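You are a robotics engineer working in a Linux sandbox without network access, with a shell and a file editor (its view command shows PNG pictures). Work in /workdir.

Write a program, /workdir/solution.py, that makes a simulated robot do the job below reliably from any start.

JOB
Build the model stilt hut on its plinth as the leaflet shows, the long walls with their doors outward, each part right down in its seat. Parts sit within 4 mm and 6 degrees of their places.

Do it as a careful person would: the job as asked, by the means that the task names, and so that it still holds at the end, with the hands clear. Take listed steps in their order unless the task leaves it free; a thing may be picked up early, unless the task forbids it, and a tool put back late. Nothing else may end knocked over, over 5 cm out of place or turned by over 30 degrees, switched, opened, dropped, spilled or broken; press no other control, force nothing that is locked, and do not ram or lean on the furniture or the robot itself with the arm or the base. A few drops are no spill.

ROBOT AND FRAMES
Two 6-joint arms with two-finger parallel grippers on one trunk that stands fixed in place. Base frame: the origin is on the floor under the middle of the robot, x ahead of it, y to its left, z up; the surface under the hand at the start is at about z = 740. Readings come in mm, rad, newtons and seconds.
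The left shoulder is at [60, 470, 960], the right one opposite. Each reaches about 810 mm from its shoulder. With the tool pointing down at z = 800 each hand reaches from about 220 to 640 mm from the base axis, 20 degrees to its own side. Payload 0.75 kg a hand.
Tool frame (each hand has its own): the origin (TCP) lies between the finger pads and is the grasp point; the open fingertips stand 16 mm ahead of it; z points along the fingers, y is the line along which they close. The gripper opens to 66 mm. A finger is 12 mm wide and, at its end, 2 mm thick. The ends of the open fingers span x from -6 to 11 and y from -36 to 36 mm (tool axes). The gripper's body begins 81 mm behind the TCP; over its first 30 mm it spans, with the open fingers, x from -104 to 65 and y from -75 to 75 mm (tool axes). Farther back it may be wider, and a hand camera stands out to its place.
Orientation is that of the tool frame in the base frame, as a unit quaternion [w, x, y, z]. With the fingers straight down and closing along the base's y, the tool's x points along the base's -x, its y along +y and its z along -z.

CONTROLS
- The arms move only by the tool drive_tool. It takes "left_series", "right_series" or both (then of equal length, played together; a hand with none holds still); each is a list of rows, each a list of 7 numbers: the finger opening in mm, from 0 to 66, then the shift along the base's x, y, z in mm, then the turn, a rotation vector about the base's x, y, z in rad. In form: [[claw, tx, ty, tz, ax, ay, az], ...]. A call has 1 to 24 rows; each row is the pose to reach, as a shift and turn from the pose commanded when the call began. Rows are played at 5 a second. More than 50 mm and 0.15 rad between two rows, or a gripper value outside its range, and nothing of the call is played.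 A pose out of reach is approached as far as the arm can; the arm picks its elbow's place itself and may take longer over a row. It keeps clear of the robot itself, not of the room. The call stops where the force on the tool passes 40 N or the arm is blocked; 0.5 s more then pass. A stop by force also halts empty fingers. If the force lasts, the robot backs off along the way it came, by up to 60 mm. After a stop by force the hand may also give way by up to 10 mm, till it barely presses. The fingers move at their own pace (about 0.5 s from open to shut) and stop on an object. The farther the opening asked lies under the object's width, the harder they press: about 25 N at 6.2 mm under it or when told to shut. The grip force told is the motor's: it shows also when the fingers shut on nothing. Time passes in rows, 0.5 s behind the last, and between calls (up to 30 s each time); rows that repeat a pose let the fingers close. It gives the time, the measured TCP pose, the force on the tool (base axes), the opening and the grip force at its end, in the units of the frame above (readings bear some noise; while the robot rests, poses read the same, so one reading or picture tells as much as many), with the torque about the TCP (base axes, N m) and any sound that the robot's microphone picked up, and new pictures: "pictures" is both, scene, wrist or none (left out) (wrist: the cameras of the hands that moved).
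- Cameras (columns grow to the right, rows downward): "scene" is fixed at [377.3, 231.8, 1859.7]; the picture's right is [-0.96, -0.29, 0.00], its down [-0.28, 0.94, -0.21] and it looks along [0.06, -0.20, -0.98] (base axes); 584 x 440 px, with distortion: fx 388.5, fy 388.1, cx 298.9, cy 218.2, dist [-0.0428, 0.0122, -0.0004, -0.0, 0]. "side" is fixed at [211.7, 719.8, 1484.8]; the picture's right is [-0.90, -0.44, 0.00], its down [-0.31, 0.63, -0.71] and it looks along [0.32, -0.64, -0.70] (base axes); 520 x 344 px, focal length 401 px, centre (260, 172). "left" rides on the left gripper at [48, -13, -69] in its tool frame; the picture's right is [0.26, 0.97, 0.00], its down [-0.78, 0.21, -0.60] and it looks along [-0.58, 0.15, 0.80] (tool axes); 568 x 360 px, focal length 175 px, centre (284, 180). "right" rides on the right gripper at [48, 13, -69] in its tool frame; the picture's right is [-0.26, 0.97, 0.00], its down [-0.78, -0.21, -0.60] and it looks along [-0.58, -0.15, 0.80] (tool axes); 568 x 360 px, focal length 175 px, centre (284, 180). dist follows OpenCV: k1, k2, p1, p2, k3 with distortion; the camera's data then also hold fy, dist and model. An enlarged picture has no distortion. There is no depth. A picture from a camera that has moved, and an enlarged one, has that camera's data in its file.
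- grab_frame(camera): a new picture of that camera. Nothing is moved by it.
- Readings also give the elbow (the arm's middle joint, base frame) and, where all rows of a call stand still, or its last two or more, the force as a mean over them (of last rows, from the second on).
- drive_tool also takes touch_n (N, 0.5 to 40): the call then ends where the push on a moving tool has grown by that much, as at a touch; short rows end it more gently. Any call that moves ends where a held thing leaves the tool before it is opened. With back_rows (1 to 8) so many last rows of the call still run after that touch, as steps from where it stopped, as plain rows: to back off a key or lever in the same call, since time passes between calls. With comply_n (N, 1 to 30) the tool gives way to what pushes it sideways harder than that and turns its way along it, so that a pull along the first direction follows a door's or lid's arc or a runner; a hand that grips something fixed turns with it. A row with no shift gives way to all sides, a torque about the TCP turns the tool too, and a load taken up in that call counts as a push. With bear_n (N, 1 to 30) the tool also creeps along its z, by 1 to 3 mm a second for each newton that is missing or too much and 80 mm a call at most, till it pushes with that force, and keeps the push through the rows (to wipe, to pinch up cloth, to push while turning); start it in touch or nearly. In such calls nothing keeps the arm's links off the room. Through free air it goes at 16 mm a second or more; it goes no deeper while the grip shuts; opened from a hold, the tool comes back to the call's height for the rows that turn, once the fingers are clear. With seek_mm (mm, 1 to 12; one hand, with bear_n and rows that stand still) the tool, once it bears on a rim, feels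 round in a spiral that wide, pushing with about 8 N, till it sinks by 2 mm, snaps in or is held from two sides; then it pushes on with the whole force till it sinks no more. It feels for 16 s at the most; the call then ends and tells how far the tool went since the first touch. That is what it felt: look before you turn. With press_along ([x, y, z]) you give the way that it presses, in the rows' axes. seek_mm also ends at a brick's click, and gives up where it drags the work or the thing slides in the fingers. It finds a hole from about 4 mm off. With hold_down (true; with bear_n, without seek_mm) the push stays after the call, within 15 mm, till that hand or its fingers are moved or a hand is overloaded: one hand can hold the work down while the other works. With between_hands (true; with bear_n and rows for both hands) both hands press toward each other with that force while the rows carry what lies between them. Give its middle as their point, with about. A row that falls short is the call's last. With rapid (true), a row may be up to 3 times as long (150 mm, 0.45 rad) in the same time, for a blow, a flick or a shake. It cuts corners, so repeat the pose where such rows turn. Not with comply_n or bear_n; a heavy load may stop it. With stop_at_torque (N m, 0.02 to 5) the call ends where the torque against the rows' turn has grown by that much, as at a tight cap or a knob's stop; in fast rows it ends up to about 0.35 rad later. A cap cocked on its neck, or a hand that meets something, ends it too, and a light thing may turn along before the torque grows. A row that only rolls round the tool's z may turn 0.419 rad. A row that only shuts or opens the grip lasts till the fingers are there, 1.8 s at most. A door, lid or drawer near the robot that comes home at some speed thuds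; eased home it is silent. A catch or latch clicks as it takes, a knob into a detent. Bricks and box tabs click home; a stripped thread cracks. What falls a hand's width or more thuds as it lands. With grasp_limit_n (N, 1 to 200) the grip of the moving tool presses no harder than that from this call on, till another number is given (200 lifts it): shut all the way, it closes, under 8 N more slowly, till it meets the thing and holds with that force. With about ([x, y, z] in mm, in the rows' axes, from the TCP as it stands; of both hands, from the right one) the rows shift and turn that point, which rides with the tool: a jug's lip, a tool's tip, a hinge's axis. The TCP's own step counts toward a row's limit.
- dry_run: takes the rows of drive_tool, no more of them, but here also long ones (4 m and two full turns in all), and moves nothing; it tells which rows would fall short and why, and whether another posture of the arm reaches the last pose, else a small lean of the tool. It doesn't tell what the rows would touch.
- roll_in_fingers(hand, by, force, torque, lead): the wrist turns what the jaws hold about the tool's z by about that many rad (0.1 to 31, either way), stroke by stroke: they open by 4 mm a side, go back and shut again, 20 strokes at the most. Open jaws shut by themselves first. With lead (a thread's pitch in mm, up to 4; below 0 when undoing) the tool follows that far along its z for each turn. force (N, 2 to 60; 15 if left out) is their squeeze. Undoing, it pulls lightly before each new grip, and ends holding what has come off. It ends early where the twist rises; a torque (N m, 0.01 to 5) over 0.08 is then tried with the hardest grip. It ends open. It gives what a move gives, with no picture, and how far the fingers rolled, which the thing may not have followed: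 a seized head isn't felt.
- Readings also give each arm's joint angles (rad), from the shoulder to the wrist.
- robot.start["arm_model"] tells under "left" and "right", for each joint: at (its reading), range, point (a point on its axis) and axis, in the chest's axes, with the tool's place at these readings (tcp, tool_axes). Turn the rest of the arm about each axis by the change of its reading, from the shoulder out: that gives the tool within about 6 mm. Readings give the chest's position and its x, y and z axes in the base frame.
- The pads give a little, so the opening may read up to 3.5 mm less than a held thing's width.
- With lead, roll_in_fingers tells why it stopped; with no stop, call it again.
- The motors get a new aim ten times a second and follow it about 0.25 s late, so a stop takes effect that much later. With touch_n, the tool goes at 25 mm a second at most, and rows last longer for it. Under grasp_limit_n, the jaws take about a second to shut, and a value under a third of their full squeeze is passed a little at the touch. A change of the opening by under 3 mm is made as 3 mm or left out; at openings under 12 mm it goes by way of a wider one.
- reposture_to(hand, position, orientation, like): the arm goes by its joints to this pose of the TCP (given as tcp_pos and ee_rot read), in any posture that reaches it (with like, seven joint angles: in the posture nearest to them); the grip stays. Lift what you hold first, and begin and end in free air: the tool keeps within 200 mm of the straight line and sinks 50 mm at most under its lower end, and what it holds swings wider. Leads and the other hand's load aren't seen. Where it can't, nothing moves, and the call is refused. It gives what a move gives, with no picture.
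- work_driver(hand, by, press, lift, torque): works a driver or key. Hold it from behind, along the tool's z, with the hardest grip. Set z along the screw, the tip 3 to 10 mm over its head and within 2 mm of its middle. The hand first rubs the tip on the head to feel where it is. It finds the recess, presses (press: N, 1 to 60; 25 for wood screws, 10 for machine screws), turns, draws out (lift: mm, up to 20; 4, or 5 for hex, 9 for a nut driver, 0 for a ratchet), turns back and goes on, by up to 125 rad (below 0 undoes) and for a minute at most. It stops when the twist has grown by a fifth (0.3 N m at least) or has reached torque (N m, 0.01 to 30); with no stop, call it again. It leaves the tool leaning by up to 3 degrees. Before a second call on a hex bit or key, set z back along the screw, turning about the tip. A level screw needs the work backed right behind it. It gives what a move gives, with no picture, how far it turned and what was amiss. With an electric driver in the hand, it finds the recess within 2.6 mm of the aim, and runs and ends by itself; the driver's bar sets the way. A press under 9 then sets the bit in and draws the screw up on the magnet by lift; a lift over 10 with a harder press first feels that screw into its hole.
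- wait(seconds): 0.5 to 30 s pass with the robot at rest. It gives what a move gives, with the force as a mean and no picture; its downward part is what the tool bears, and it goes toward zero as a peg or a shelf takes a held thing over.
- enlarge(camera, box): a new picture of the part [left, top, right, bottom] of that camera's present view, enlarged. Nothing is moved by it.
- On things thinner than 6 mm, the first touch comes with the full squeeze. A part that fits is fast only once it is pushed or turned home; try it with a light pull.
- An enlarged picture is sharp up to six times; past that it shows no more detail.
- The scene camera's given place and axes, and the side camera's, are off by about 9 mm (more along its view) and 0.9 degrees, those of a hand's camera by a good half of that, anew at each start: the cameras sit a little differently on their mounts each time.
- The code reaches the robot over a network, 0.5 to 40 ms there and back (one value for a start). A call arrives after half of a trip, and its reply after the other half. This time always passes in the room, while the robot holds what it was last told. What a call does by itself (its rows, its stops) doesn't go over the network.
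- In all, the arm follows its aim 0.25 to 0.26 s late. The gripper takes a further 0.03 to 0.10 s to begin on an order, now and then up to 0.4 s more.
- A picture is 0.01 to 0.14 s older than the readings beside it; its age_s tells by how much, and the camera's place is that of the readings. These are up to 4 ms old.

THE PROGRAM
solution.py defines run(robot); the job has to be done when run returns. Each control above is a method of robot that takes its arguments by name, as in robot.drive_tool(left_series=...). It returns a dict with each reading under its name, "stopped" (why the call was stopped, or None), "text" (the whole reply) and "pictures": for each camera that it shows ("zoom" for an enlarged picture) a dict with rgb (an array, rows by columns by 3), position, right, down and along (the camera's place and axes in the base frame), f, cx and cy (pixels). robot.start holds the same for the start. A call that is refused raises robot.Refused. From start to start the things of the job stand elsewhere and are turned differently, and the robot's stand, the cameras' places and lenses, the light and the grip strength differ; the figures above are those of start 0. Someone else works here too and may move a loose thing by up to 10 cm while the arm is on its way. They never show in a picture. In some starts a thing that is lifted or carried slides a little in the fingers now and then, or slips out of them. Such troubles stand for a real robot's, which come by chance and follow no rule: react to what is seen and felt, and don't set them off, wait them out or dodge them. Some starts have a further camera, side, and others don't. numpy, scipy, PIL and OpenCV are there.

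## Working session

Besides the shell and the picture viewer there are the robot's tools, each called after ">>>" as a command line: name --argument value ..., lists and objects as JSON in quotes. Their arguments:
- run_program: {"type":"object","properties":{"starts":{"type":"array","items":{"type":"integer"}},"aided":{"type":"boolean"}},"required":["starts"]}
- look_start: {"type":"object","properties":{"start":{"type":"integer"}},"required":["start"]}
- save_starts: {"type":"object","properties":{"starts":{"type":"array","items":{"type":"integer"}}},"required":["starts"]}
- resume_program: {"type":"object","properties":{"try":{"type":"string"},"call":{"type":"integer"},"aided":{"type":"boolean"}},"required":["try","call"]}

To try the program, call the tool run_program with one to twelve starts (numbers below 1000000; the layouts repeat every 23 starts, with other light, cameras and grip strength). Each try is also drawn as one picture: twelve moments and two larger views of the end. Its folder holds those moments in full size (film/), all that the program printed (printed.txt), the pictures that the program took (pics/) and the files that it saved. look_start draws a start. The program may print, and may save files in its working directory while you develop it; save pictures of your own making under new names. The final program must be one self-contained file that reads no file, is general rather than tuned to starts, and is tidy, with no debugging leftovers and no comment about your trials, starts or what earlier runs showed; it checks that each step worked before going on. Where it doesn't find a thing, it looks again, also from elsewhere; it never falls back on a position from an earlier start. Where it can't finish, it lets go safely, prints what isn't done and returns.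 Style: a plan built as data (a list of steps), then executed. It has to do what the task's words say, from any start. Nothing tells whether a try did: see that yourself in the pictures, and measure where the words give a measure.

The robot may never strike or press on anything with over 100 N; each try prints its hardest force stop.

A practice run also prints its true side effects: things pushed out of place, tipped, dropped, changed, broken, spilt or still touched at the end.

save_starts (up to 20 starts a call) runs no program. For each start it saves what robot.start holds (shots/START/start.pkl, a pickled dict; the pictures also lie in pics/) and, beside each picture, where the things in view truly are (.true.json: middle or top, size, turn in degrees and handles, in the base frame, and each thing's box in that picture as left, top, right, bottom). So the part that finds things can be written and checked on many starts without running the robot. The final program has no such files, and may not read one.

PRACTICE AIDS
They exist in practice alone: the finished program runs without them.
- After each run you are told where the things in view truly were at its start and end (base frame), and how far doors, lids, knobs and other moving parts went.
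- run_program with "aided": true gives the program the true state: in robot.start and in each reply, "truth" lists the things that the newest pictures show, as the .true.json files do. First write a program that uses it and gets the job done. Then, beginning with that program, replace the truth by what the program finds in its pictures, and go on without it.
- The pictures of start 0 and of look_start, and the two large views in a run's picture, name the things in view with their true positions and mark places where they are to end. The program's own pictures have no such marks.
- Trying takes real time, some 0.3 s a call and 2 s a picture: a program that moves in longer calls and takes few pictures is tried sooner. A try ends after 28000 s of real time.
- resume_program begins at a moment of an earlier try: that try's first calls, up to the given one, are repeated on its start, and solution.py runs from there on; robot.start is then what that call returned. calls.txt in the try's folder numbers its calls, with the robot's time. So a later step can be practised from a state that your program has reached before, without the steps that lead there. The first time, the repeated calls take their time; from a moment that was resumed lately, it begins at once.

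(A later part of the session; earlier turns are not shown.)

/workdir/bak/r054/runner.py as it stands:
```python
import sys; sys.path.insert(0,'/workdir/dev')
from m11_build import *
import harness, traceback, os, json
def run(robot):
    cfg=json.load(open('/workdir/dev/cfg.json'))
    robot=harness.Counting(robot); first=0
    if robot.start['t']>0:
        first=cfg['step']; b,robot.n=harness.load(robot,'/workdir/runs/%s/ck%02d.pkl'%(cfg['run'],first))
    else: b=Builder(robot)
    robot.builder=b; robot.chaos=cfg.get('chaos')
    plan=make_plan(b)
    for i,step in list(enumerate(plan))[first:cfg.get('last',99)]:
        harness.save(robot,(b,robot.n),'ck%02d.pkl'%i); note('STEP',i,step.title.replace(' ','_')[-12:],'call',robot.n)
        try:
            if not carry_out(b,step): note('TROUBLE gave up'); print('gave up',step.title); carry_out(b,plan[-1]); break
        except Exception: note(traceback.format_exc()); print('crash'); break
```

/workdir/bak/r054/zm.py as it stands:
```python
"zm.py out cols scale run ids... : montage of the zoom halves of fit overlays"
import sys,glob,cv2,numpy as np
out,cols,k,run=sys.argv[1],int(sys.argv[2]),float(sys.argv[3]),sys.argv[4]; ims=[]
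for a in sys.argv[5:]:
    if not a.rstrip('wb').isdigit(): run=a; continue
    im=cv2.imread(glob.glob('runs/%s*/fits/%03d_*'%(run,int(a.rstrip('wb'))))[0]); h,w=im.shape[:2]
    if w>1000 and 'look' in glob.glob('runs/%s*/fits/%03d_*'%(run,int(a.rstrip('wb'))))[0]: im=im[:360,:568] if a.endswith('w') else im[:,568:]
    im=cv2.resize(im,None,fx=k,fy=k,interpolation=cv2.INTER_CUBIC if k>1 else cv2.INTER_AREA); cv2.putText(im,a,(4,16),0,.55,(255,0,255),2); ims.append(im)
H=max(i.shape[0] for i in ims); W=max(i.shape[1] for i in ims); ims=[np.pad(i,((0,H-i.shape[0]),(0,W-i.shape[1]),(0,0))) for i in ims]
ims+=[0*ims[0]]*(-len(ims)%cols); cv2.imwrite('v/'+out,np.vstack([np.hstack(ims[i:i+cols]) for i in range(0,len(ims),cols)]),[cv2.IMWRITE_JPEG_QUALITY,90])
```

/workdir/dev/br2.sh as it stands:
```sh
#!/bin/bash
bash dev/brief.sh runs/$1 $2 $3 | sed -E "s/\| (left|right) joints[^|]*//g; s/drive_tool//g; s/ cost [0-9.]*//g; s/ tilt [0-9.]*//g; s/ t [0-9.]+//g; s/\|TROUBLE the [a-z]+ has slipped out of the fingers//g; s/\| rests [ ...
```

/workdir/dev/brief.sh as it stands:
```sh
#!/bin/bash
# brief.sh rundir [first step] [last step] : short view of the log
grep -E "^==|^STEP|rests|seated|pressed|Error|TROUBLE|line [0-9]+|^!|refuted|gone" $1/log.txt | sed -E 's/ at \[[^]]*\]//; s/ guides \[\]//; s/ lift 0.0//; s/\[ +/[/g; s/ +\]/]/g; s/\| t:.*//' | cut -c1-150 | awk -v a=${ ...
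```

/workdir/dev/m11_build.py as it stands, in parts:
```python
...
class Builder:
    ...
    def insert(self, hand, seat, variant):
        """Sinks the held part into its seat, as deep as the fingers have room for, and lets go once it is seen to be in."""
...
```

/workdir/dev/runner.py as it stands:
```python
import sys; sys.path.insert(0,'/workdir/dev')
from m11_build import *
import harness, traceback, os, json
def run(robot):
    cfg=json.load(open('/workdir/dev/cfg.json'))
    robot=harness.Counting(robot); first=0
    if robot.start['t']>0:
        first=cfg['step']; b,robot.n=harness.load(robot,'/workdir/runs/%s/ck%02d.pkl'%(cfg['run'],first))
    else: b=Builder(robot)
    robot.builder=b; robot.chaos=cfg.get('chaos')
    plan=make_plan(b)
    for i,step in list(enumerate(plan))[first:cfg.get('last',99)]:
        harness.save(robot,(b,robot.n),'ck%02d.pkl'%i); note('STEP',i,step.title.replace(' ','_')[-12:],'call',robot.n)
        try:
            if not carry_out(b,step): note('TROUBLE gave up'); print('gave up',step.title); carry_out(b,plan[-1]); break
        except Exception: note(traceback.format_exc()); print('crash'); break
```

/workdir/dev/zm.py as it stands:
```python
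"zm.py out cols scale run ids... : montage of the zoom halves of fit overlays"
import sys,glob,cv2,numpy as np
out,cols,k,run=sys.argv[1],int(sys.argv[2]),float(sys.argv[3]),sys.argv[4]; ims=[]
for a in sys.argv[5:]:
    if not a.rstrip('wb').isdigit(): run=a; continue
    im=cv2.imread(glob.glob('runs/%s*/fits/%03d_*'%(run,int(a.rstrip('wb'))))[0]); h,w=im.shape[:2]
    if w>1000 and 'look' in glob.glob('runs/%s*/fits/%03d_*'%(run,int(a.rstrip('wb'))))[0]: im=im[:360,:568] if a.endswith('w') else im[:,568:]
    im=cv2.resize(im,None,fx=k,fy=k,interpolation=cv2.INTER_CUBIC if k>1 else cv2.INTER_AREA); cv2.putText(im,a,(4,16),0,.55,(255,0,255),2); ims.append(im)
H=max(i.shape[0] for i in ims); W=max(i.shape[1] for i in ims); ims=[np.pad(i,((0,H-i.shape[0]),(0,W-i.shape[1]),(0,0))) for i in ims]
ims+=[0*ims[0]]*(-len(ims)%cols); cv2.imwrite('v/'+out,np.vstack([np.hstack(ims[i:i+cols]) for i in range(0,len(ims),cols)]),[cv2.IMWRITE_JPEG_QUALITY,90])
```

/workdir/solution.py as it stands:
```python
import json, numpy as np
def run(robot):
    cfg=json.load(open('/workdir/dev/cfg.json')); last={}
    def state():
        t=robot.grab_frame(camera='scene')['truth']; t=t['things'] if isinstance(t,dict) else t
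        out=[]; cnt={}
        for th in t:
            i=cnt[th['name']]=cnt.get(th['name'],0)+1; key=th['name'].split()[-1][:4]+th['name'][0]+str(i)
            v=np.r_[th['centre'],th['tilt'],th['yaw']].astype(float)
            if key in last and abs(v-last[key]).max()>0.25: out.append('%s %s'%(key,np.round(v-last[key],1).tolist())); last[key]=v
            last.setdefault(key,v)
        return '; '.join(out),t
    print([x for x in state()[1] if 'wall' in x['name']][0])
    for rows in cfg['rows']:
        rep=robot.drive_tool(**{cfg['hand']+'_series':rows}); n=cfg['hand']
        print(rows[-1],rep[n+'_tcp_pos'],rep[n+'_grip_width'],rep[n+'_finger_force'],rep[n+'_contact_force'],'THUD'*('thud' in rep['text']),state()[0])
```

```bash
cd /workdir && sed -n '169,302p' runs/054_start125/log.txt | grep -E "gripped|#[0-9]+ look|plinth" | sed -E 's/ +/ /g' | tr '\n' ' ' | cut -c1-700; python3 dev/zm.py a.jpg 2 0.9 054_start125 31 31w 37 37w
```

```text
 #30 look t346  #31 look t349  gripped 33.2 25.76 [-0.97 -1.1 -0.47 -0.02 -0.02 -0. ]  plinth 1.82 [-0.03 0.01 0. -0. -0.01 -0. ]  #33 look t382  #34 look t386  gripped 33.5 25.76 [ 4.64 2.59 3.73 0. -0.01 0.02]  plinth 1.83 [-0. 0.01 0. -0. -0.01 0. ]  #36 look t414  #37 look t418  gripped 34.1 25.76 [ 0.38 -2.28 1.57 0. 0. 0.03]  plinth 1.83 [-0.02 0.01 0. -0. -0.01 -0.01]  #39 look t446  #40 look t448  gripped 33.5 25.76 [ 2.02 -0.23 0.52 -0. 0.02 0.01]  plinth 1.83 [-0.02 0. 0. -0. -0.01 -0.02]  #42 look t475  #43 look t478  gripped 16.1 17.1 [ 0.4 0.01 -1.35 0.01 0.01 0.01] 
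```

View /workdir/v/a.jpg

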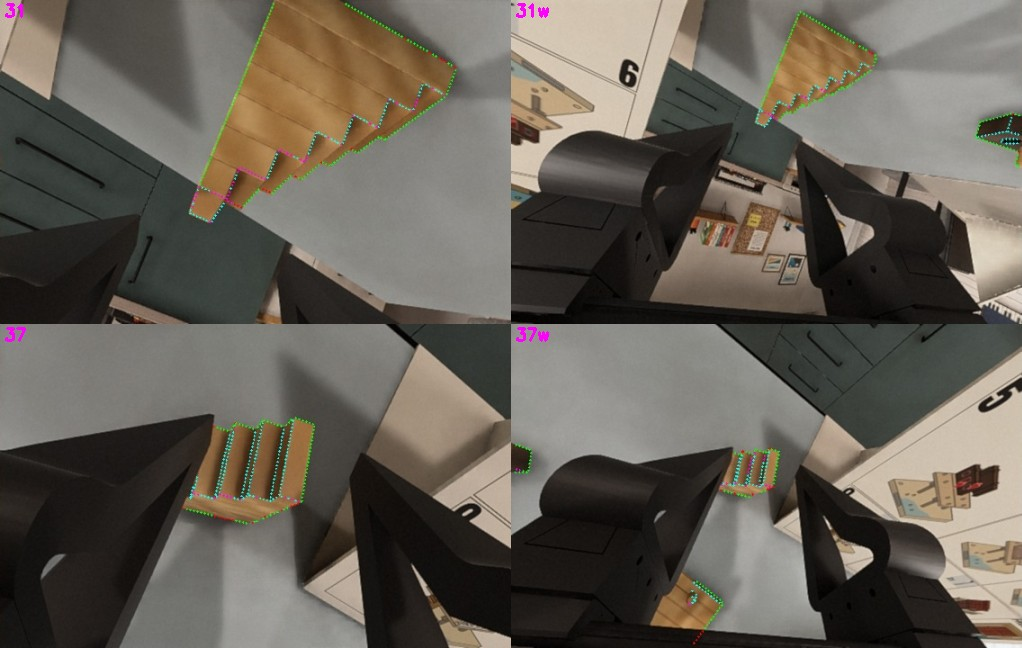

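```bash
cd /workdir && echo '{}' > dev/cfg.json && cp dev/runner.py solution.py && mkdir -p bak/r061 && cp dev/m*.py bak/r061/ && python3 -c "
import sys; sys.path.insert(0,'dev'); import m11_build" && df -h /workdir | tail -1
```

```text
/dev/vda        252G   13G   69G  16% /
```

>>> run_program --starts '[138,139,140,142,143,144,146,150,151,157,159,160]'

```text
start 138: the program ran to its end; ended at 1385 s after 1346 calls; force stops 0; side effects: none; picture: runs/061_start138/film.png
truly, at the start (base frame, mm): hut plinth middle [528.0, 5.0, 755.0], turned -97.0 degrees; dark stilt middle [375.0, 269.0, 782.0], turned -91.0 degrees; dark stilt middle [375.0, 223.0, 782.0], turned -91.0 degrees; dark stilt middle [374.0, 177.0, 782.0], turned -91.0 degrees; dark stilt middle [373.0, 131.0, 782.0], turned -91.0 degrees; dark beam middle [488.0, 177.0, 754.0], turned -97.0 degrees; deck board middle [517.0, 262.0, 747.0], turned -4.0 degrees; long wall middle [375.0, -175.0, 768.0], turned 78.0 degrees; white end wall middle [498.0, -164.0, 764.0], turned -135.0 degrees; roof half middle [602.0, -194.0, 762.0], turned -87.0 degrees; white railing middle [689.0, -417.0, 756.0], turned 160.0 degrees; dark beam middle [360.0, -13.0, 754.0], turned 170.0 degrees; deck board middle [592.0, 412.0, 747.0], turned 15.0 degrees; long wall middle [428.0, -211.0, 768.0], turned -101.0 degrees; white end wall middle [607.0, -291.0, 764.0], turned 130.0 degrees; roof half middle [708.0, -296.0, 762.0], turned 72.0 degrees
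truly, at the end (base frame, mm): hut plinth middle [500.0, 34.0, 755.0], turned -99.0 degrees; dark stilt middle [577.0, 70.0, 784.0], turned -7.0 degrees; dark stilt middle [563.0, -13.0, 784.0], turned -26.0 degrees; dark stilt middle [494.0, 83.0, 784.0], turned 3.0 degrees; dark stilt middle [480.0, 1.0, 784.0], turned -178.0 degrees; dark beam middle [522.0, -6.0, 826.0], turned -99.0 degrees; deck board middle [557.0, 31.0, 833.0], turned -99.0 degrees; long wall middle [555.0, 31.0, 862.0], turned 81.0 degrees; white end wall middle [536.0, 77.0, 858.0], turned -99.0 degrees; roof half middle [533.0, 64.0, 906.0], turned -99.0 degrees; white railing middle [516.0, -42.0, 850.0], turned 81.0 degrees; dark beam middle [536.0, 77.0, 826.0], turned -99.0 degrees; deck board middle [501.0, 40.0, 833.0], turned -99.0 degrees; long wall middle [502.0, 39.0, 862.0], turned -99.0 degrees; white end wall middle [522.0, -6.0, 858.0], turned -99.0 degrees; roof half middle [525.0, 8.0, 906.0], turned -99.0 degrees
seat part 7 (deck): there is no room to seat the back deck board as it is held
seat part 13 (railing): the railing doesn't sit in the fingers as it should

start 139: the program ran to its end; ended at 1318 s after 1276 calls; force stops 0; side effects: none; picture: runs/061_start139/film.png
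truly, at the start (base frame, mm): hut plinth middle [474.0, -74.0, 755.0], turned 84.0 degrees; dark stilt middle [354.0, 222.0, 782.0], turned -85.0 degrees; dark stilt middle [358.0, 176.0, 782.0], turned -85.0 degrees; dark stilt middle [362.0, 130.0, 782.0], turned -85.0 degrees; dark stilt middle [367.0, 84.0, 782.0], turned -85.0 degrees; dark beam middle [546.0, 82.0, 754.0], turned -81.0 degrees; deck board middle [595.0, 226.0, 747.0], turned -12.0 degrees; long wall middle [369.0, -323.0, 768.0], turned -83.0 degrees; white end wall middle [469.0, -247.0, 764.0], turned 37.0 degrees; roof half middle [563.0, -248.0, 762.0], turned -100.0 degrees; white railing middle [509.0, -507.0, 756.0], turned 44.0 degrees; dark beam middle [504.0, 139.0, 754.0], turned -90.0 degrees; deck board middle [526.0, 335.0, 747.0], turned 0.0 degrees; long wall middle [424.0, -301.0, 768.0], turned -89.0 degrees; white end wall middle [534.0, -327.0, 764.0], turned -136.0 degrees; roof half middle [671.0, -361.0, 762.0], turned -177.0 degrees
truly, at the end (base frame, mm): hut plinth middle [433.0, -85.0, 755.0], turned 87.0 degrees; dark stilt middle [366.0, -44.0, 784.0], turned -4.0 degrees; dark stilt middle [361.0, -128.0, 784.0], turned -17.0 degrees; dark stilt middle [445.0, -133.0, 784.0], turned -169.0 degrees; dark stilt middle [450.0, -49.0, 784.0], turned -138.0 degrees; dark beam middle [404.0, -130.0, 826.0], turned -93.0 degrees; deck board middle [378.0, -86.0, 833.0], turned -93.0 degrees; long wall middle [380.0, -86.0, 862.0], turned -93.0 degrees; white end wall middle [409.0, -46.0, 858.0], turned -93.0 degrees; roof half middle [408.0, -59.0, 906.0], turned -93.0 degrees; white railing middle [411.0, -9.0, 850.0], turned 87.0 degrees; dark beam middle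 [408.0, -46.0, 826.0], turned -93.0 degrees; deck board middle [435.0, -89.0, 833.0], turned -93.0 degrees; long wall middle [433.0, -89.0, 862.0], turned 87.0 degrees; white end wall middle [404.0, -129.0, 858.0], turned -93.0 degrees; roof half middle [405.0, -116.0, 906.0], turned -93.0 degrees
seat part 8 (deck): the deck has slipped out of the fingers
seat part 8 (deck): the deck isn't where it was

start 140: the program ran to its end; ended at 1431 s after 1331 calls; force stops 0; side effects: none; picture: runs/061_start140/film.png
truly, at the start (base frame, mm): hut plinth middle [572.0, 59.0, 755.0], turned -90.0 degrees; dark stilt middle [389.0, 329.0, 782.0], turned -88.0 degrees; dark stilt middle [391.0, 283.0, 782.0], turned -88.0 degrees; dark stilt middle [392.0, 237.0, 782.0], turned -88.0 degrees; dark stilt middle [394.0, 191.0, 782.0], turned -88.0 degrees; dark beam middle [559.0, 208.0, 754.0], turned -85.0 degrees; deck board middle [771.0, 350.0, 747.0], turned 0.0 degrees; long wall middle [412.0, -161.0, 768.0], turned -110.0 degrees; white end wall middle [554.0, -108.0, 764.0], turned -13.0 degrees; roof half middle [466.0, -381.0, 762.0], turned 6.0 degrees; white railing middle [509.0, -253.0, 756.0], turned -125.0 degrees; dark beam middle [484.0, 310.0, 754.0], turned 43.0 degrees; deck board middle [552.0, 489.0, 747.0], turned 125.0 degrees; long wall middle [514.0, -170.0, 768.0], turned -5.0 degrees; white end wall middle [644.0, -187.0, 764.0], turned 30.0 degrees; roof half middle [730.0, -301.0, 762.0], turned 0.0 degrees
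truly, at the end (base frame, mm): hut plinth middle [534.0, 58.0, 755.0], turned -84.0 degrees; dark stilt middle [515.0, 103.0, 784.0], turned 6.0 degrees; dark stilt middle [524.0, 20.0, 784.0], turned 173.0 degrees; dark stilt middle [599.0, 112.0, 784.0], turned 173.0 degrees; dark stilt middle [608.0, 29.0, 784.0], turned -160.0 degrees; dark beam middle [557.0, 108.0, 826.0], turned -84.0 degrees; deck board middle [533.0, 63.0, 833.0], turned -84.0 degrees; long wall middle [588.0, 68.0, 862.0], turned 96.0 degrees; white end wall middle [565.0, 24.0, 858.0], turned -84.0 degrees; roof half middle [557.0, 94.0, 906.0], turned -83.0 degrees; white railing middle [570.0, -13.0, 850.0], turned -84.0 degrees; dark beam middle [565.0, 24.0, 826.0], turned 96.0 degrees; deck board middle [590.0, 69.0, 833.0], turned 96.0 degrees; long wall middle [534.0, 63.0, 862.0], turned -84.0 degrees; white end wall middle [556.0, 107.0, 858.0], turned 96.0 degrees; roof half middle [564.0, 37.0, 906.0], turned 96.0 degrees
seat part 15 (roof): the roof has slipped out of the fingers

start 142: the program ran to its end; ended at 641 s after 683 calls; force stops 0; side effects: hut deck1 is still touched; picture: runs/061_start142/film.png
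truly, at the start (base frame, mm): hut plinth middle [522.0, 49.0, 755.0], turned -85.0 degrees; dark stilt middle [347.0, 284.0, 782.0], turned -94.0 degrees; dark stilt middle [344.0, 238.0, 782.0], turned -94.0 degrees; dark stilt middle [341.0, 192.0, 782.0], turned -94.0 degrees; dark stilt middle [338.0, 146.0, 782.0], turned -94.0 degrees; dark beam middle [562.0, 225.0, 754.0], turned 75.0 degrees; deck board middle [496.0, 537.0, 747.0], turned 170.0 degrees; long wall middle [390.0, -206.0, 768.0], turned 89.0 degrees; white end wall middle [365.0, -49.0, 764.0], turned -156.0 degrees; roof half middle [581.0, -177.0, 762.0], turned 93.0 degrees; white railing middle [326.0, -232.0, 756.0], turned -19.0 degrees; dark beam middle [694.0, 356.0, 754.0], turned 132.0 degrees; deck board middle [481.0, 399.0, 747.0], turned -5.0 degrees; long wall middle [427.0, -170.0, 768.0], turned -87.0 degrees; white end wall middle [476.0, -260.0, 764.0], turned 26.0 degrees; roof half middle [613.0, -284.0, 762.0], turned -95.0 degrees
truly, at the end (base frame, mm): hut plinth middle [522.0, 49.0, 755.0], turned -85.0 degrees; dark stilt middle [502.0, 95.0, 785.0], turned 154.0 degrees; dark stilt middle [511.0, 11.0, 784.0], turned 170.0 degrees; dark stilt middle [586.0, 103.0, 784.0], turned -174.0 degrees; dark stilt middle [594.0, 19.0, 784.0], turned -162.0 degrees; dark beam middle [543.0, 99.0, 827.0], turned 95.0 degrees; deck board middle [556.0, 125.0, 848.0], turned 96.0 degrees; long wall middle [390.0, -206.0, 768.0], turned 89.0 degrees; white end wall middle [365.0, -49.0, 764.0], turned -156.0 degrees; roof half middle [581.0, -177.0, 762.0], turned 93.0 degrees; white railing middle [326.0, -232.0, 756.0], turned -19.0 degrees; dark beam middle [553.0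, 15.0, 826.0], turned 95.0 degrees; deck board middle [481.0, 399.0, 747.0], turned -5.0 degrees; long wall middle [427.0, -170.0, 768.0], turned -87.0 degrees; white end wall middle [476.0, -260.0, 764.0], turned 26.0 degrees; roof half middle [613.0, -284.0, 762.0], turned -95.0 degrees
seat part 7 (deck): the back deck board doesn't go in
seat part 7 (deck): there is no place to put the deck down
seat part 7 (deck): there is no place to put the deck down
seat part 7 (deck): there is no place to put the deck down
seat part 7 (deck): there is no place to put the deck down
seat part 7 (deck): there is no place to put the deck down
seat part 7 (deck): there is no place to put the deck down
seat part 7 (deck): there is no place to put the deck down
seat part 7 (deck): there is no place to put the deck down
gave up seat part 7 (deck)
take the hands clear: there is no place to put the deck down
take the hands clear: there is no place to put the deck down
take the hands clear: there is no place to put the deck down
take the hands clear: there is no place to put the deck down
take the hands clear: there is no place to put the deck down
take the hands clear: there is no place to put the deck down
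take the hands clear: there is no place to put the deck down
take the hands clear: there is no place to put the deck down
take the hands clear: there is no place to put the deck down

start 143: the program ran to its end; ended at 1131 s after 1044 calls; force stops 0; side effects: none; picture: runs/061_start143/film.png
truly, at the start (base frame, mm): hut plinth middle [531.0, 44.0, 755.0], turned -93.0 degrees; dark stilt middle [347.0, 324.0, 782.0], turned -96.0 degrees; dark stilt middle [342.0, 279.0, 782.0], turned -96.0 degrees; dark stilt middle [337.0, 233.0, 782.0], turned -96.0 degrees; dark stilt middle [333.0, 187.0, 782.0], turned -96.0 degrees; dark beam middle [522.0, 235.0, 754.0], turned -51.0 degrees; deck board middle [622.0, 494.0, 747.0], turned 69.0 degrees; long wall middle [344.0, -233.0, 768.0], turned -95.0 degrees; white end wall middle [507.0, -139.0, 764.0], turned -71.0 degrees; roof half middle [338.0, -74.0, 762.0], turned 102.0 degrees; white railing middle [643.0, -389.0, 756.0], turned -43.0 degrees; dark beam middle [355.0, 43.0, 754.0], turned -45.0 degrees; deck board middle [489.0, 436.0, 747.0], turned -94.0 degrees; long wall middle [451.0, -160.0, 768.0], turned -84.0 degrees; white end wall middle [400.0, -224.0, 764.0], turned 84.0 degrees; roof half middle [677.0, -248.0, 762.0], turned -86.0 degrees
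truly, at the end (base frame, mm): hut plinth middle [531.0, 44.0, 755.0], turned -93.0 degrees; dark stilt middle [603.0, 87.0, 784.0], turned -18.0 degrees; dark stilt middle [515.0, 7.0, 785.0], turned -15.0 degrees; dark stilt middle [520.0, 91.0, 784.0], turned 160.0 degrees; dark stilt middle [599.0, 3.0, 785.0], turned -169.0 degrees; dark beam middle [562.0, 89.0, 826.0], turned -93.0 degrees; deck board middle [622.0, 494.0, 747.0], turned 69.0 degrees; long wall middle [344.0, -233.0, 768.0], turned -95.0 degrees; white end wall middle [507.0, -139.0, 764.0], turned -71.0 degrees; roof half middle [338.0, -74.0, 762.0], turned 102.0 degrees; white railing middle [643.0, -389.0, 756.0], turned -43.0 degrees; dark beam middle [557.0, 5.0, 827.0], turned -93.0 degrees; deck board middle [393.0, 507.0, 747.0], turned -77.0 degrees; long wall middle [421.0, -149.0, 768.0], turned 98.0 degrees; white end wall middle [400.0, -224.0, 764.0], turned 84.0 degrees; roof half middle [552.0, -355.0, 762.0], turned -29.0 degrees
seat part 7 (deck): there is no room to take the deck this way
seat part 7 (deck): there is no room to take the deck this way
seat part 7 (deck): there is no room to take the deck this way
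seat part 7 (deck): there is no room to take the deck this way
seat part 7 (deck): there is no room to take the deck this way
seat part 7 (deck): there is no room to take the deck this way
seat part 7 (deck): there is no room to take the deck this way
seat part 7 (deck): there is no room to take the deck this way
seat part 7 (deck): there is no room to take the deck this way
gave up seat part 7 (deck)

start 144: the program ran to its end; ended at 652 s after 653 calls; force stops 0; side effects: none; picture: runs/061_start144/film.png
truly, at the start (base frame, mm): hut plinth middle [541.0, -27.0, 755.0], turned -93.0 degrees; dark stilt middle [375.0, 240.0, 782.0], turned -91.0 degrees; dark stilt middle [375.0, 194.0, 782.0], turned -91.0 degrees; dark stilt middle [374.0, 148.0, 782.0], turned -91.0 degrees; dark stilt middle [374.0, 102.0, 782.0], turned -91.0 degrees; dark beam middle [352.0, 5.0, 754.0], turned 54.0 degrees; deck board middle [734.0, 264.0, 747.0], turned -21.0 degrees; long wall middle [356.0, -218.0, 768.0], turned -101.0 degrees; white end wall middle [510.0, -187.0, 764.0], turned -129.0 degrees; roof half middle [610.0, -200.0, 762.0], turned -90.0 degrees; white railing middle [593.0, -435.0, 756.0], turned -166.0 degrees; dark beam middle [483.0, 204.0, 754.0], turned 167.0 degrees; deck board middle [490.0, 446.0, 747.0], turned -58.0 degrees; long wall middle [414.0, -233.0, 768.0], turned -95.0 degrees; white end wall middle [539.0, -273.0, 764.0], turned -75.0 degrees; roof half middle [473.0, -478.0, 762.0], turned -178.0 degrees
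truly, at the end (base frame, mm): hut plinth middle [504.0, -35.0, 755.0], turned -85.0 degrees; dark stilt middle [486.0, 10.0, 784.0], turned 170.0 degrees; dark stilt middle [493.0, -74.0, 784.0], turned -176.0 degrees; dark stilt middle [570.0, 17.0, 784.0], turned -165.0 degrees; dark stilt middle [577.0, -67.0, 784.0], turned -131.0 degrees; dark beam middle [534.0, -70.0, 826.0], turned 94.0 degrees; deck board middle [559.0, -27.0, 833.0], turned -85.0 degrees; long wall middle [356.0, -218.0, 768.0], turned -101.0 degrees; white end wall middle [510.0, -187.0, 764.0], turned -129.0 degrees; roof half middle [610.0, -200.0, 762.0], turned -90.0 degrees; white railing middle [593.0, -435.0, 756.0], turned -166.0 degrees; dark beam middle [528.0, 13.0, 826.0], turned -85.0 degrees; deck board middle [490.0, 446.0, 747.0], turned -58.0 degrees; long wall middle [414.0, -233.0, 768.0], turned -95.0 degrees; white end wall middle [539.0, -273.0, 764.0], turned -75.0 degrees; roof half middle [473.0, -478.0, 762.0], turned -178.0 degrees
seat part 7 (deck): there is no room to take the deck this way
seat part 8 (deck): no part can be brought to the place of the front deck board
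seat part 8 (deck): no part can be brought to the place of the front deck board
seat part 8 (deck): no part can be brought to the place of the front deck board
seat part 8 (deck): no part can be brought to the place of the front deck board
seat part 8 (deck): no part can be brought to the place of the front deck board
seat part 8 (deck): no part can be brought to the place of the front deck board
seat part 8 (deck): no part can be brought to the place of the front deck board
seat part 8 (deck): no part can be brought to the place of the front deck board
seat part 8 (deck): no part can be brought to the place of the front deck board
gave up seat part 8 (deck)

start 146: the program ran to its end; ended at 1328 s after 1242 calls; force stops 0; side effects: none; picture: runs/061_start146/film.png
truly, at the start (base frame, mm): hut plinth middle [542.0, -121.0, 755.0], turned -91.0 degrees; dark stilt middle [362.0, 184.0, 782.0], turned -90.0 degrees; dark stilt middle [361.0, 138.0, 782.0], turned -90.0 degrees; dark stilt middle [361.0, 92.0, 782.0], turned -90.0 degrees; dark stilt middle [361.0, 46.0, 782.0], turned -90.0 degrees; dark beam middle [366.0, -123.0, 754.0], turned 34.0 degrees; deck board middle [608.0, 194.0, 747.0], turned 178.0 degrees; long wall middle [346.0, -335.0, 768.0], turned -66.0 degrees; white end wall middle [491.0, -269.0, 764.0], turned -54.0 degrees; roof half middle [523.0, -476.0, 762.0], turned -118.0 degrees; white railing middle [343.0, -422.0, 756.0], turned 95.0 degrees; dark beam middle [468.0, 40.0, 754.0], turned -111.0 degrees; deck board middle [560.0, 352.0, 747.0], turned 151.0 degrees; long wall middle [404.0, -296.0, 768.0], turned -94.0 degrees; white end wall middle [560.0, -290.0, 764.0], turned 28.0 degrees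; roof half middle [711.0, -395.0, 762.0], turned -137.0 degrees
truly, at the end (base frame, mm): hut plinth middle [541.0, -121.0, 755.0], turned -91.0 degrees; dark stilt middle [526.0, -158.0, 784.0], turned 175.0 degrees; dark stilt middle [528.0, -74.0, 784.0], turned -74.0 degrees; dark stilt middle [610.0, -160.0, 784.0], turned -120.0 degrees; dark stilt middle [612.0, -76.0, 784.0], turned -167.0 degrees; dark beam middle [570.0, -74.0, 826.0], turned -91.0 degrees; deck board middle [597.0, -117.0, 833.0], turned -91.0 degrees; long wall middle [542.0, -115.0, 862.0], turned -91.0 degrees; white end wall middle [568.0, -158.0, 858.0], turned -92.0 degrees; roof half middle [570.0, -87.0, 906.0], turned 89.0 degrees; white railing middle [570.0, -38.0, 850.0], turned -91.0 degrees; dark beam middle [568.0, -158.0, 826.0], turned -91.0 degrees; deck board middle [540.0, -116.0, 833.0], turned 89.0 degrees; long wall middle [596.0, -117.0, 862.0], turned 89.0 degrees; white end wall middle [570.0, -75.0, 858.0], turned -92.0 degrees; roof half middle [569.0, -144.0, 906.0], turned -91.0 degrees
seat part 9 (wall): the plinth isn't where it was
seat part 18 (stairs): the boat isn't where it was

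start 150: the program ran to its end; ended at 1271 s after 1237 calls; force stops 0; side effects: none; picture: runs/061_start150/film.png
truly, at the start (base frame, mm): hut plinth middle [540.0, -84.0, 755.0], turned 1.0 degrees; dark stilt middle [368.0, 144.0, 782.0], turned -87.0 degrees; dark stilt middle [371.0, 98.0, 782.0], turned -87.0 degrees; dark stilt middle [373.0, 52.0, 782.0], turned -87.0 degrees; dark stilt middle [376.0, 6.0, 782.0], turned -87.0 degrees; dark beam middle [580.0, 89.0, 754.0], turned -85.0 degrees; deck board middle [627.0, 348.0, 747.0], turned 51.0 degrees; long wall middle [340.0, -229.0, 768.0], turned 105.0 degrees; white end wall middle [472.0, -254.0, 764.0], turned 24.0 degrees; roof half middle [590.0, -245.0, 762.0], turned -90.0 degrees; white railing middle [446.0, -429.0, 756.0], turned 78.0 degrees; dark beam middle [486.0, 232.0, 754.0], turned 142.0 degrees; deck board middle [383.0, 404.0, 747.0], turned -144.0 degrees; long wall middle [393.0, -228.0, 768.0], turned -84.0 degrees; white end wall middle [552.0, -345.0, 764.0], turned -161.0 degrees; roof half middle [574.0, -454.0, 762.0], turned -7.0 degrees
truly, at the end (base frame, mm): hut plinth middle [524.0, -49.0, 755.0], turned -8.0 degrees; dark stilt middle [570.0, 15.0, 784.0], turned -155.0 degrees; dark stilt middle [487.0, 26.0, 784.0], turned -19.0 degrees; dark stilt middle [476.0, -57.0, 784.0], turned -84.0 degrees; dark stilt middle [559.0, -68.0, 784.0], turned -142.0 degrees; dark beam middle [482.0, -15.0, 826.0], turned 172.0 degrees; deck board middle [520.0, -49.0, 833.0], turned -8.0 degrees; long wall middle [520.0, -47.0, 862.0], turned -8.0 degrees; white end wall middle [565.0, -27.0, 858.0], turned -8.0 degrees; roof half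 middle [495.0, -16.0, 906.0], turned 172.0 degrees; white railing middle [445.0, -10.0, 850.0], turned -8.0 degrees; dark beam middle [565.0, -26.0, 826.0], turned 172.0 degrees; deck board middle [527.0, 7.0, 833.0], turned -8.0 degrees; long wall middle [527.0, 6.0, 862.0], turned 172.0 degrees; white end wall middle [481.0, -15.0, 858.0], turned -8.0 degrees; roof half middle [552.0, -24.0, 906.0], turned -7.0 degrees
seat part 16 (roof): the roof has slipped out of the fingers

start 151: the program ran to its end; ended at 1228 s after 1123 calls; force stops 0; side effects: none; picture: runs/061_start151/film.png
truly, at the start (base frame, mm): hut plinth middle [548.0, -25.0, 755.0], turned -91.0 degrees; dark stilt middle [385.0, 241.0, 782.0], turned -88.0 degrees; dark stilt middle [387.0, 195.0, 782.0], turned -88.0 degrees; dark stilt middle [389.0, 150.0, 782.0], turned -88.0 degrees; dark stilt middle [390.0, 104.0, 782.0], turned -88.0 degrees; dark beam middle [466.0, 344.0, 754.0], turned -7.0 degrees; deck board middle [529.0, 201.0, 747.0], turned -19.0 degrees; long wall middle [327.0, -198.0, 768.0], turned -127.0 degrees; white end wall middle [400.0, -69.0, 764.0], turned -111.0 degrees; roof half middle [600.0, -227.0, 762.0], turned -98.0 degrees; white railing middle [376.0, -437.0, 756.0], turned -95.0 degrees; dark beam middle [319.0, -11.0, 754.0], turned -173.0 degrees; deck board middle [596.0, 433.0, 747.0], turned -167.0 degrees; long wall middle [410.0, -230.0, 768.0], turned -81.0 degrees; white end wall middle [507.0, -317.0, 764.0], turned -144.0 degrees; roof half middle [632.0, -340.0, 762.0], turned 87.0 degrees
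truly, at the end (base frame, mm): hut plinth middle [512.0, -34.0, 755.0], turned -85.0 degrees; dark stilt middle [494.0, 11.0, 784.0], turned 170.0 degrees; dark stilt middle [500.0, -72.0, 784.0], turned -160.0 degrees; dark beam middle [536.0, 15.0, 826.0], turned 95.0 degrees; deck board middle [511.0, -29.0, 833.0], turned -85.0 degrees; long wall middle [513.0, -29.0, 862.0], turned -85.0 degrees; white end wall middle [536.0, 15.0, 858.0], turned 94.0 degrees; roof half middle [542.0, -55.0, 906.0], turned -85.0 degrees; white railing middle [545.0, -106.0, 850.0], turned 95.0 degrees; dark beam middle [543.0, -68.0, 826.0], turned 95.0 degrees; deck board middle [568.0, -25.0, 833.0], turned 95.0 degrees; long wall middle [566.0, -24.0, 862.0], turned 94.0 degrees; white end wall middle [542.0, -69.0, 858.0], turned -85.0 degrees; roof half middle [537.0, 2.0, 906.0], turned 95.0 degrees; white railing middle [533.0, 52.0, 850.0], turned -86.0 degrees; white flag pole middle [423.0, 58.0, 802.0], turned 96.0 degrees
seat part 6 (beam): the beam isn't where it was

start 157: the program ran to its end; ended at 1801 s after 1687 calls; force stops 1, the hardest at 40 N; side effects: none; picture: runs/061_start157/film.png
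truly, at the start (base frame, mm): hut plinth middle [546.0, -133.0, 755.0], turned 97.0 degrees; dark stilt middle [365.0, 88.0, 782.0], turned -100.0 degrees; dark stilt middle [357.0, 43.0, 782.0], turned -100.0 degrees; dark stilt middle [349.0, -2.0, 782.0], turned -100.0 degrees; dark stilt middle [342.0, -48.0, 782.0], turned -100.0 degrees; dark beam middle [477.0, 31.0, 754.0], turned 100.0 degrees; deck board middle [510.0, 170.0, 747.0], turned 10.0 degrees; long wall middle [340.0, -301.0, 768.0], turned 129.0 degrees; white end wall middle [529.0, -302.0, 764.0], turned -34.0 degrees; roof half middle [610.0, -300.0, 762.0], turned -90.0 degrees; white railing middle [382.0, -424.0, 756.0], turned -97.0 degrees; dark beam middle [490.0, 79.0, 754.0], turned -88.0 degrees; deck board middle [575.0, 352.0, 747.0], turned 15.0 degrees; long wall middle [441.0, -324.0, 768.0], turned -88.0 degrees; white end wall middle [498.0, -362.0, 764.0], turned -99.0 degrees; roof half middle [596.0, -408.0, 762.0], turned 89.0 degrees
truly, at the end (base frame, mm): hut plinth middle [532.0, -155.0, 755.0], turned 108.0 degrees; dark stilt middle [454.0, -140.0, 784.0], turned 164.0 degrees; dark stilt middle [479.0, -221.0, 784.0], turned -62.0 degrees; dark stilt middle [534.0, -115.0, 784.0], turned -94.0 degrees; dark stilt middle [559.0, -196.0, 784.0], turned -134.0 degrees; dark beam middle [520.0, -208.0, 826.0], turned -72.0 degrees; deck board middle [534.0, -159.0, 833.0], turned -72.0 degrees; long wall middle [533.0, -160.0, 862.0], turned 108.0 degrees; white end wall middle [495.0, -128.0, 858.0], turned -72.0 degrees; roof half middle [516.0, -194.0, 906.0], turned 108.0 degrees; white railing middle [484.0, -93.0, 850.0], turned -73.0 degrees; dark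 beam middle [494.0, -128.0, 826.0], turned 107.0 degrees; deck board middle [480.0, -176.0, 833.0], turned -73.0 degrees; long wall middle [482.0, -176.0, 862.0], turned -72.0 degrees; white end wall middle [520.0, -208.0, 858.0], turned -72.0 degrees; roof half middle [499.0, -141.0, 906.0], turned -72.0 degrees
seat part 3 (stilt): the stilt doesn't sit in the fingers as it should
seat part 3 (stilt): the right hand was stopped on its way
seat part 17 (boat): there is no room to seat the stairs as it is held
seat part 18 (stairs): the boat doesn't sit in the fingers as it should

start 159: the program ran to its end; ended at 1436 s after 1394 calls; force stops 0; side effects: none; picture: runs/061_start159/film.png
truly, at the start (base frame, mm): hut plinth middle [577.0, 30.0, 755.0], turned -90.0 degrees; dark stilt middle [457.0, 326.0, 782.0], turned -90.0 degrees; dark stilt middle [457.0, 280.0, 782.0], turned -90.0 degrees; dark stilt middle [457.0, 234.0, 782.0], turned -90.0 degrees; dark stilt middle [457.0, 188.0, 782.0], turned -90.0 degrees; dark beam middle [376.0, 65.0, 754.0], turned -17.0 degrees; deck board middle [734.0, 392.0, 747.0], turned 138.0 degrees; long wall middle [408.0, -228.0, 768.0], turned -76.0 degrees; white end wall middle [639.0, -171.0, 764.0], turned 33.0 degrees; roof half middle [587.0, -403.0, 762.0], turned -62.0 degrees; white railing middle [354.0, -118.0, 756.0], turned 9.0 degrees; dark beam middle [569.0, 318.0, 754.0], turned 69.0 degrees; deck board middle [504.0, 468.0, 747.0], turned 25.0 degrees; long wall middle [498.0, -160.0, 768.0], turned -91.0 degrees; white end wall middle [573.0, -246.0, 764.0], turned -120.0 degrees; roof half middle [690.0, -241.0, 762.0], turned -90.0 degrees
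truly, at the end (base frame, mm): hut plinth middle [538.0, 39.0, 755.0], turned -88.0 degrees; dark stilt middle [609.0, 5.0, 784.0], turned -43.0 degrees; dark stilt middle [606.0, 89.0, 784.0], turned -12.0 degrees; dark stilt middle [522.0, 86.0, 784.0], turned -178.0 degrees; dark stilt middle [525.0, 2.0, 784.0], turned -164.0 degrees; dark beam middle [567.0, 3.0, 826.0], turned 92.0 degrees; deck board middle [536.0, 44.0, 833.0], turned 92.0 degrees; long wall middle [592.0, 46.0, 862.0], turned 92.0 degrees; white end wall middle [563.0, 87.0, 858.0], turned 92.0 degrees; roof half middle [564.0, 73.0, 906.0], turned -88.0 degrees; white railing middle [568.0, -34.0, 850.0], turned -88.0 degrees; dark beam middle [563.0, 87.0, 826.0], turned 92.0 degrees; deck board middle [594.0, 46.0, 833.0], turned -88.0 degrees; long wall middle [538.0, 44.0, 862.0], turned -87.0 degrees; white end wall middle [567.0, 3.0, 858.0], turned -88.0 degrees; roof half middle [567.0, 16.0, 906.0], turned -88.0 degrees
seat part 5 (beam): the beam isn't where it was
seat part 5 (beam): the beam isn't where it was
seat part 5 (beam): the beam isn't where it was
seat part 15 (roof): the roof isn't where it was

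start 160: the program ran to its end; ended at 1763 s after 1653 calls; force stops 0; side effects: none; picture: runs/061_start160/film.png
truly, at the start (base frame, mm): hut plinth middle [581.0, -11.0, 755.0], turned -105.0 degrees; dark stilt middle [393.0, 280.0, 782.0], turned -92.0 degrees; dark stilt middle [391.0, 234.0, 782.0], turned -92.0 degrees; dark stilt middle [390.0, 188.0, 782.0], turned -92.0 degrees; dark stilt middle [388.0, 143.0, 782.0], turned -92.0 degrees; dark beam middle [551.0, 153.0, 754.0], turned -95.0 degrees; deck board middle [583.0, 291.0, 747.0], turned 180.0 degrees; long wall middle [385.0, -215.0, 768.0], turned -76.0 degrees; white end wall middle [561.0, -172.0, 764.0], turned -108.0 degrees; roof half middle [395.0, 54.0, 762.0], turned 161.0 degrees; white railing middle [408.0, -346.0, 756.0], turned 111.0 degrees; dark beam middle [531.0, 210.0, 754.0], turned -81.0 degrees; deck board middle [569.0, 415.0, 747.0], turned 29.0 degrees; long wall middle [462.0, -222.0, 768.0], turned -93.0 degrees; white end wall middle [423.0, -114.0, 764.0], turned 28.0 degrees; roof half middle [670.0, -325.0, 762.0], turned 89.0 degrees
truly, at the end (base frame, mm): hut plinth middle [544.0, 6.0, 755.0], turned -102.0 degrees; dark stilt middle [622.0, 37.0, 784.0], turned -28.0 degrees; dark stilt middle [522.0, -27.0, 784.0], turned -180.0 degrees; dark stilt middle [540.0, 55.0, 784.0], turned -179.0 degrees; dark stilt middle [604.0, -45.0, 784.0], turned -116.0 degrees; dark beam middle [581.0, 46.0, 826.0], turned -102.0 degrees; deck board middle [600.0, -1.0, 833.0], turned 78.0 degrees; long wall middle [599.0, 0.0, 862.0], turned 78.0 degrees; white end wall middle [564.0, -36.0, 858.0], turned -102.0 degrees; roof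 half middle [579.0, 33.0, 906.0], turned 78.0 degrees; white railing middle [589.0, 82.0, 850.0], turned -102.0 degrees; dark beam middle [563.0, -36.0, 826.0], turned -102.0 degrees; deck board middle [545.0, 11.0, 833.0], turned -102.0 degrees; long wall middle [546.0, 11.0, 862.0], turned -102.0 degrees; white end wall middle [582.0, 46.0, 858.0], turned 78.0 degrees; roof half middle [567.0, -22.0, 906.0], turned -102.0 degrees
seat part 2 (stilt): the fingers don't get down to the stilt
seat part 11 (end): the left end wall isn't right in its seat
seat part 11 (end): the front long wall isn't right in its seat
seat part 15 (roof): the roof has slipped out of the fingers
```

```bash
cd /workdir; cat dev/cfg.json; for s in 142 143 144; do echo "--- $s"; bash dev/br2.sh 061_start$s 12 13 | cut -c1-1500; done; awk '/^STEP 12/{f=1} f' runs/061_start142/log.txt | grep -E "^==|gripped|in hand|peck|rests|look deck" | head -50 | sed -E 's/ +/ /g; s/ sd .*//' | cut -c1-150
```

```text
{}
--- 142

12 c349 |== back deck board left |TROUBLE the back deck board doesn't go in |TROUBLE there is no place to put the deck down |TROUBLE there is no place to put the deck down |TROUBLE there is no place to put the deck down |TROUBLE there is no place to put the deck down |TROUBLE there is no place to put the deck down |TROUBLE there is no place to put the deck down |TROUBLE there is no place to put the deck down |TROUBLE there is no place to put the deck down |TROUBLE gave up |TROUBLE there is no place to put the deck down |TROUBLE there is no place to put the deck down |TROUBLE there is no place to put the deck down |TROUBLE there is no place to put the deck down |TROUBLE there is no place to put the deck down |TROUBLE there is no place to put the deck down |TROUBLE there is no place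 to put the deck down |TROUBLE there is no place to put the deck down |TROUBLE there is no place to put the deck down
--- 143

12 c423 |== back deck board left |TROUBLE there is no room to take the deck this way |== back deck board left |TROUBLE there is no room to take the deck this way |== RELAY deck left FROM 179 TO 77 |== RELAY deck left FROM 179 TO 77 |== back deck board left |TROUBLE there is no room to take the deck this way |== RELAY deck left FROM 179 TO 77 |== RELAY deck left FROM 179 TO 77 |== back deck board left |TROUBLE there is no room to take the deck this way |== RELAY deck left FROM 179 TO 77 |== RELAY deck left FROM 179 TO 77 |== back deck board left |TROUBLE there is no room to take the deck this way |== RELAY deck left FROM 179 TO 77 |== RELAY deck left FROM 179 TO 77 |== back deck board left |TROUBLE there is no room to take the deck this way |== RELAY deck left FROM 179 TO 77 |== RELAY deck left FROM 178 TO 77 |== back deck board left |TROUBLE there is no room to take the deck this way |== RELAY deck left FROM 179 TO 77 |== RELAY deck left FROM 179 TO 77 |== back deck board left |TROUBLE there is no room to take the deck this way |== RELAY deck left FROM 179 TO 77 |TROUBLE there is no room to take the deck this way |TROUBLE gave up
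--- 144

12 c486 |== back deck board left |TROUBLE there is no room to take the deck this way |== back deck board left | seated 0.79
13 c562 |TROUBLE no part can be brought to the place of the front deck board |TROUBLE no part can be brought to the place of the front deck board |TROUBLE no part can be brought to the place of the front deck board |TROUBLE no part can be brought to the place of the front deck board |TROUBLE no part can be brought to the place of the front deck board |TROUBLE no part can be brought to the place of the front deck board |TROUBLE no part can be brought to the place of the front deck board |TROUBLE no part can be brought to the place of the front deck board |TROUBLE no part can be brought to the place of the front deck board |TROUBLE gave up
== back deck board left cost 3.03 tilt 40.0 at [17.27 0. 15.16] t 376.7
 look deck [ 0.6 317.84] vote 0.88 all [ 0.95 93.88] bias [-0.29 0.47 0.35 -0.1 0.08 -0.07]
 look deck [ 0.63 444.52] vote 0.69 all [ 0.93 105.88] bias [ 0.6 2.43 0.73 -0.11 0.1 0.02]
 gripped 55.4 56.3 [ 0.05 1.13 1. 0.01 -0. -0. ]
 look deck [ 0.66 417.24] vote 0.48 all [ 0.92 303.64] bias [ 1.05 -0.91 -0.25 -0.1 0.21 -0.14]
 in hand [ 0.23 0.43 0.16 0.21 0.45 -0.76]
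 look deck [ 0.65 411.28] vote 0.46 all [ 0.9 330. ] bias [ 1.15 -1.02 -0.48 -0.07 0.12 -0.1 ]
 in hand [ 0.31 0.38 0.24 0.23 0.59 -0.72]
 peck [0. 0.] [-2.33 -1.4 14.94] 14.7
 peck [0. 0.] [-1.75 -0.41 14.73] 14.2
 peck [0.33 0. ] [-2.44 -1.15 14.17] 13.74
 look deck [ 0.65 278.52] vote 0.37 all [ 0.87 569.64] bias [ 0.34 -0.32 0.28 0.1 0.32 -0.09]
 in hand [ 2.21 0.43 -3.64 0.45 -19.3 -0.46]
 rests 6.07 seen [[-1.7, 0.1, 14.7], [2.5, -0.1, -11.5]] least 0.0 lift 0.0
 look deck [ 0.62 403.28] vote 0.33 all [ 0.92 212.8 ] bias [ 0.86 -0.71 -0.35 -0.04 0.2 -0.04]
 in hand [ 2.13 0.39 -3.73 0.41 -19.38 -0.28]
 look deck [ 0.57 403. ] vote 0.19 all [ 0.91 201.36] bias [ 0.69 -0.53 -0.64 -0.09 0.24 -0.05]
 in hand [ 2.11 0.38 -3.7 0.44 -19.34 -0.26]
 peck [0.33 0. ] [-0.89 -0.87 15.96] 15.65
 peck [0.67 0.33] [-0.94 -1.48 15.6 ] 15.38
 peck [0.67 0.33] [-1.64 -1.86 15.54] 15.39
 peck [0.67 0.67] [-0.59 0.47 15.72] 15.45
 peck [1. 0.33] [-0.51 -0.96 15.37] 15.28
 peck [1.33 0.33] [-0.66 -1.82 15.07] 15.1
 look deck [ 0.57 399.8 ] vote 0.11 all [ 0.92 228.8 ] bias [ 0.48 -0.63 -0.53 -0.02 0.37 -0.08]
 in hand [ 1.97 0.36 -3.66 0.45 -19.38 -0.25]
 rests 15.1 seen [[-0.6, -1.5, 15.0], [-0.6, -2.6, 15.0]] least 0.0 lift 0.0
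 look deck [ 0.61 404.12] vote 0.37 all [ 0.91 209.92] bias [ 0.73 -0.39 -0.31 -0.06 0.16 -0.08]
 in hand [ 2.03 0.33 -3.66 0.53 -19.45 -0.22]
 look deck [ 0.57 403.48] vote 0.16 all [ 0.92 205.36] bias [ 0.6 -0.22 -0.33 -0.09 0.23 -0.02]
 in hand [ 2.02 0.33 -3.67 0.55 -19.46 -0.22]
 peck [1.33 0.67] [-0.12 -0.23 14.64] 14.89
 peck [1.33 0.67] [ 0.14 -0.43 15.47] 15.37
 peck [1.33 1. ] [-0.59 0.19 14.84] 14.96
 peck [1.67 1. ] [ 0.66 0.08 15.3 ] 15.18
 peck [1.33 1.67] [-0.46 -0.51 14.54] 14.87
 peck [1.33 1.67] [-0.83 -0.09 15.12] 15.1
 look deck [ 0.57 402.28] vote 0.12 all [ 0.9 234.8] bias [ 0.36 -0.25 -0.48 -0.04 0.35 -0.06]
 in hand [ 2.1 0.33 -3.68 0.6 -19.58 -0.19]
 rests 15.1 seen [[-0.2, 0.6, 15.0], [-0.2, -0.8, 15.1]] least 0.0 lift 0.0
 look deck [ 0.6 404.12] vote 0.37 all [ 0.9 223.28] bias [ 0.71 -0.38 -0.24 -0.06 0.21 -0.09]
 in hand [ 2.04 0.31 -3.63 0.6 -19.46 -0.2 ]
 look deck [ 0.57 403. ] vote 0.19 all [ 0.9 181.96] bias [ 0.42 -0.09 -0.09 -0.07 0.2 -0.03]
 in hand [ 2.02 0.31 -3.64 0.63 -19.46 -0.19]
 peck [1.33 1.67] [-1.23 0.69 14.85] 14.67
 peck [1.67 1.33] [-0.98 0.58 14.4 ] 14.6
 peck [1.67 1.33] [ 0.47 -0.28 15.18] 15.1
 peck [1.67 1.67] [ 0. -0.11 15.38] 15.16
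 peck [1.67 1.67] [ 0.58 0.21 15.27] 15.15
 peck [1.67 2. ] [ 0.28 0.77 15.53] 15.27
```

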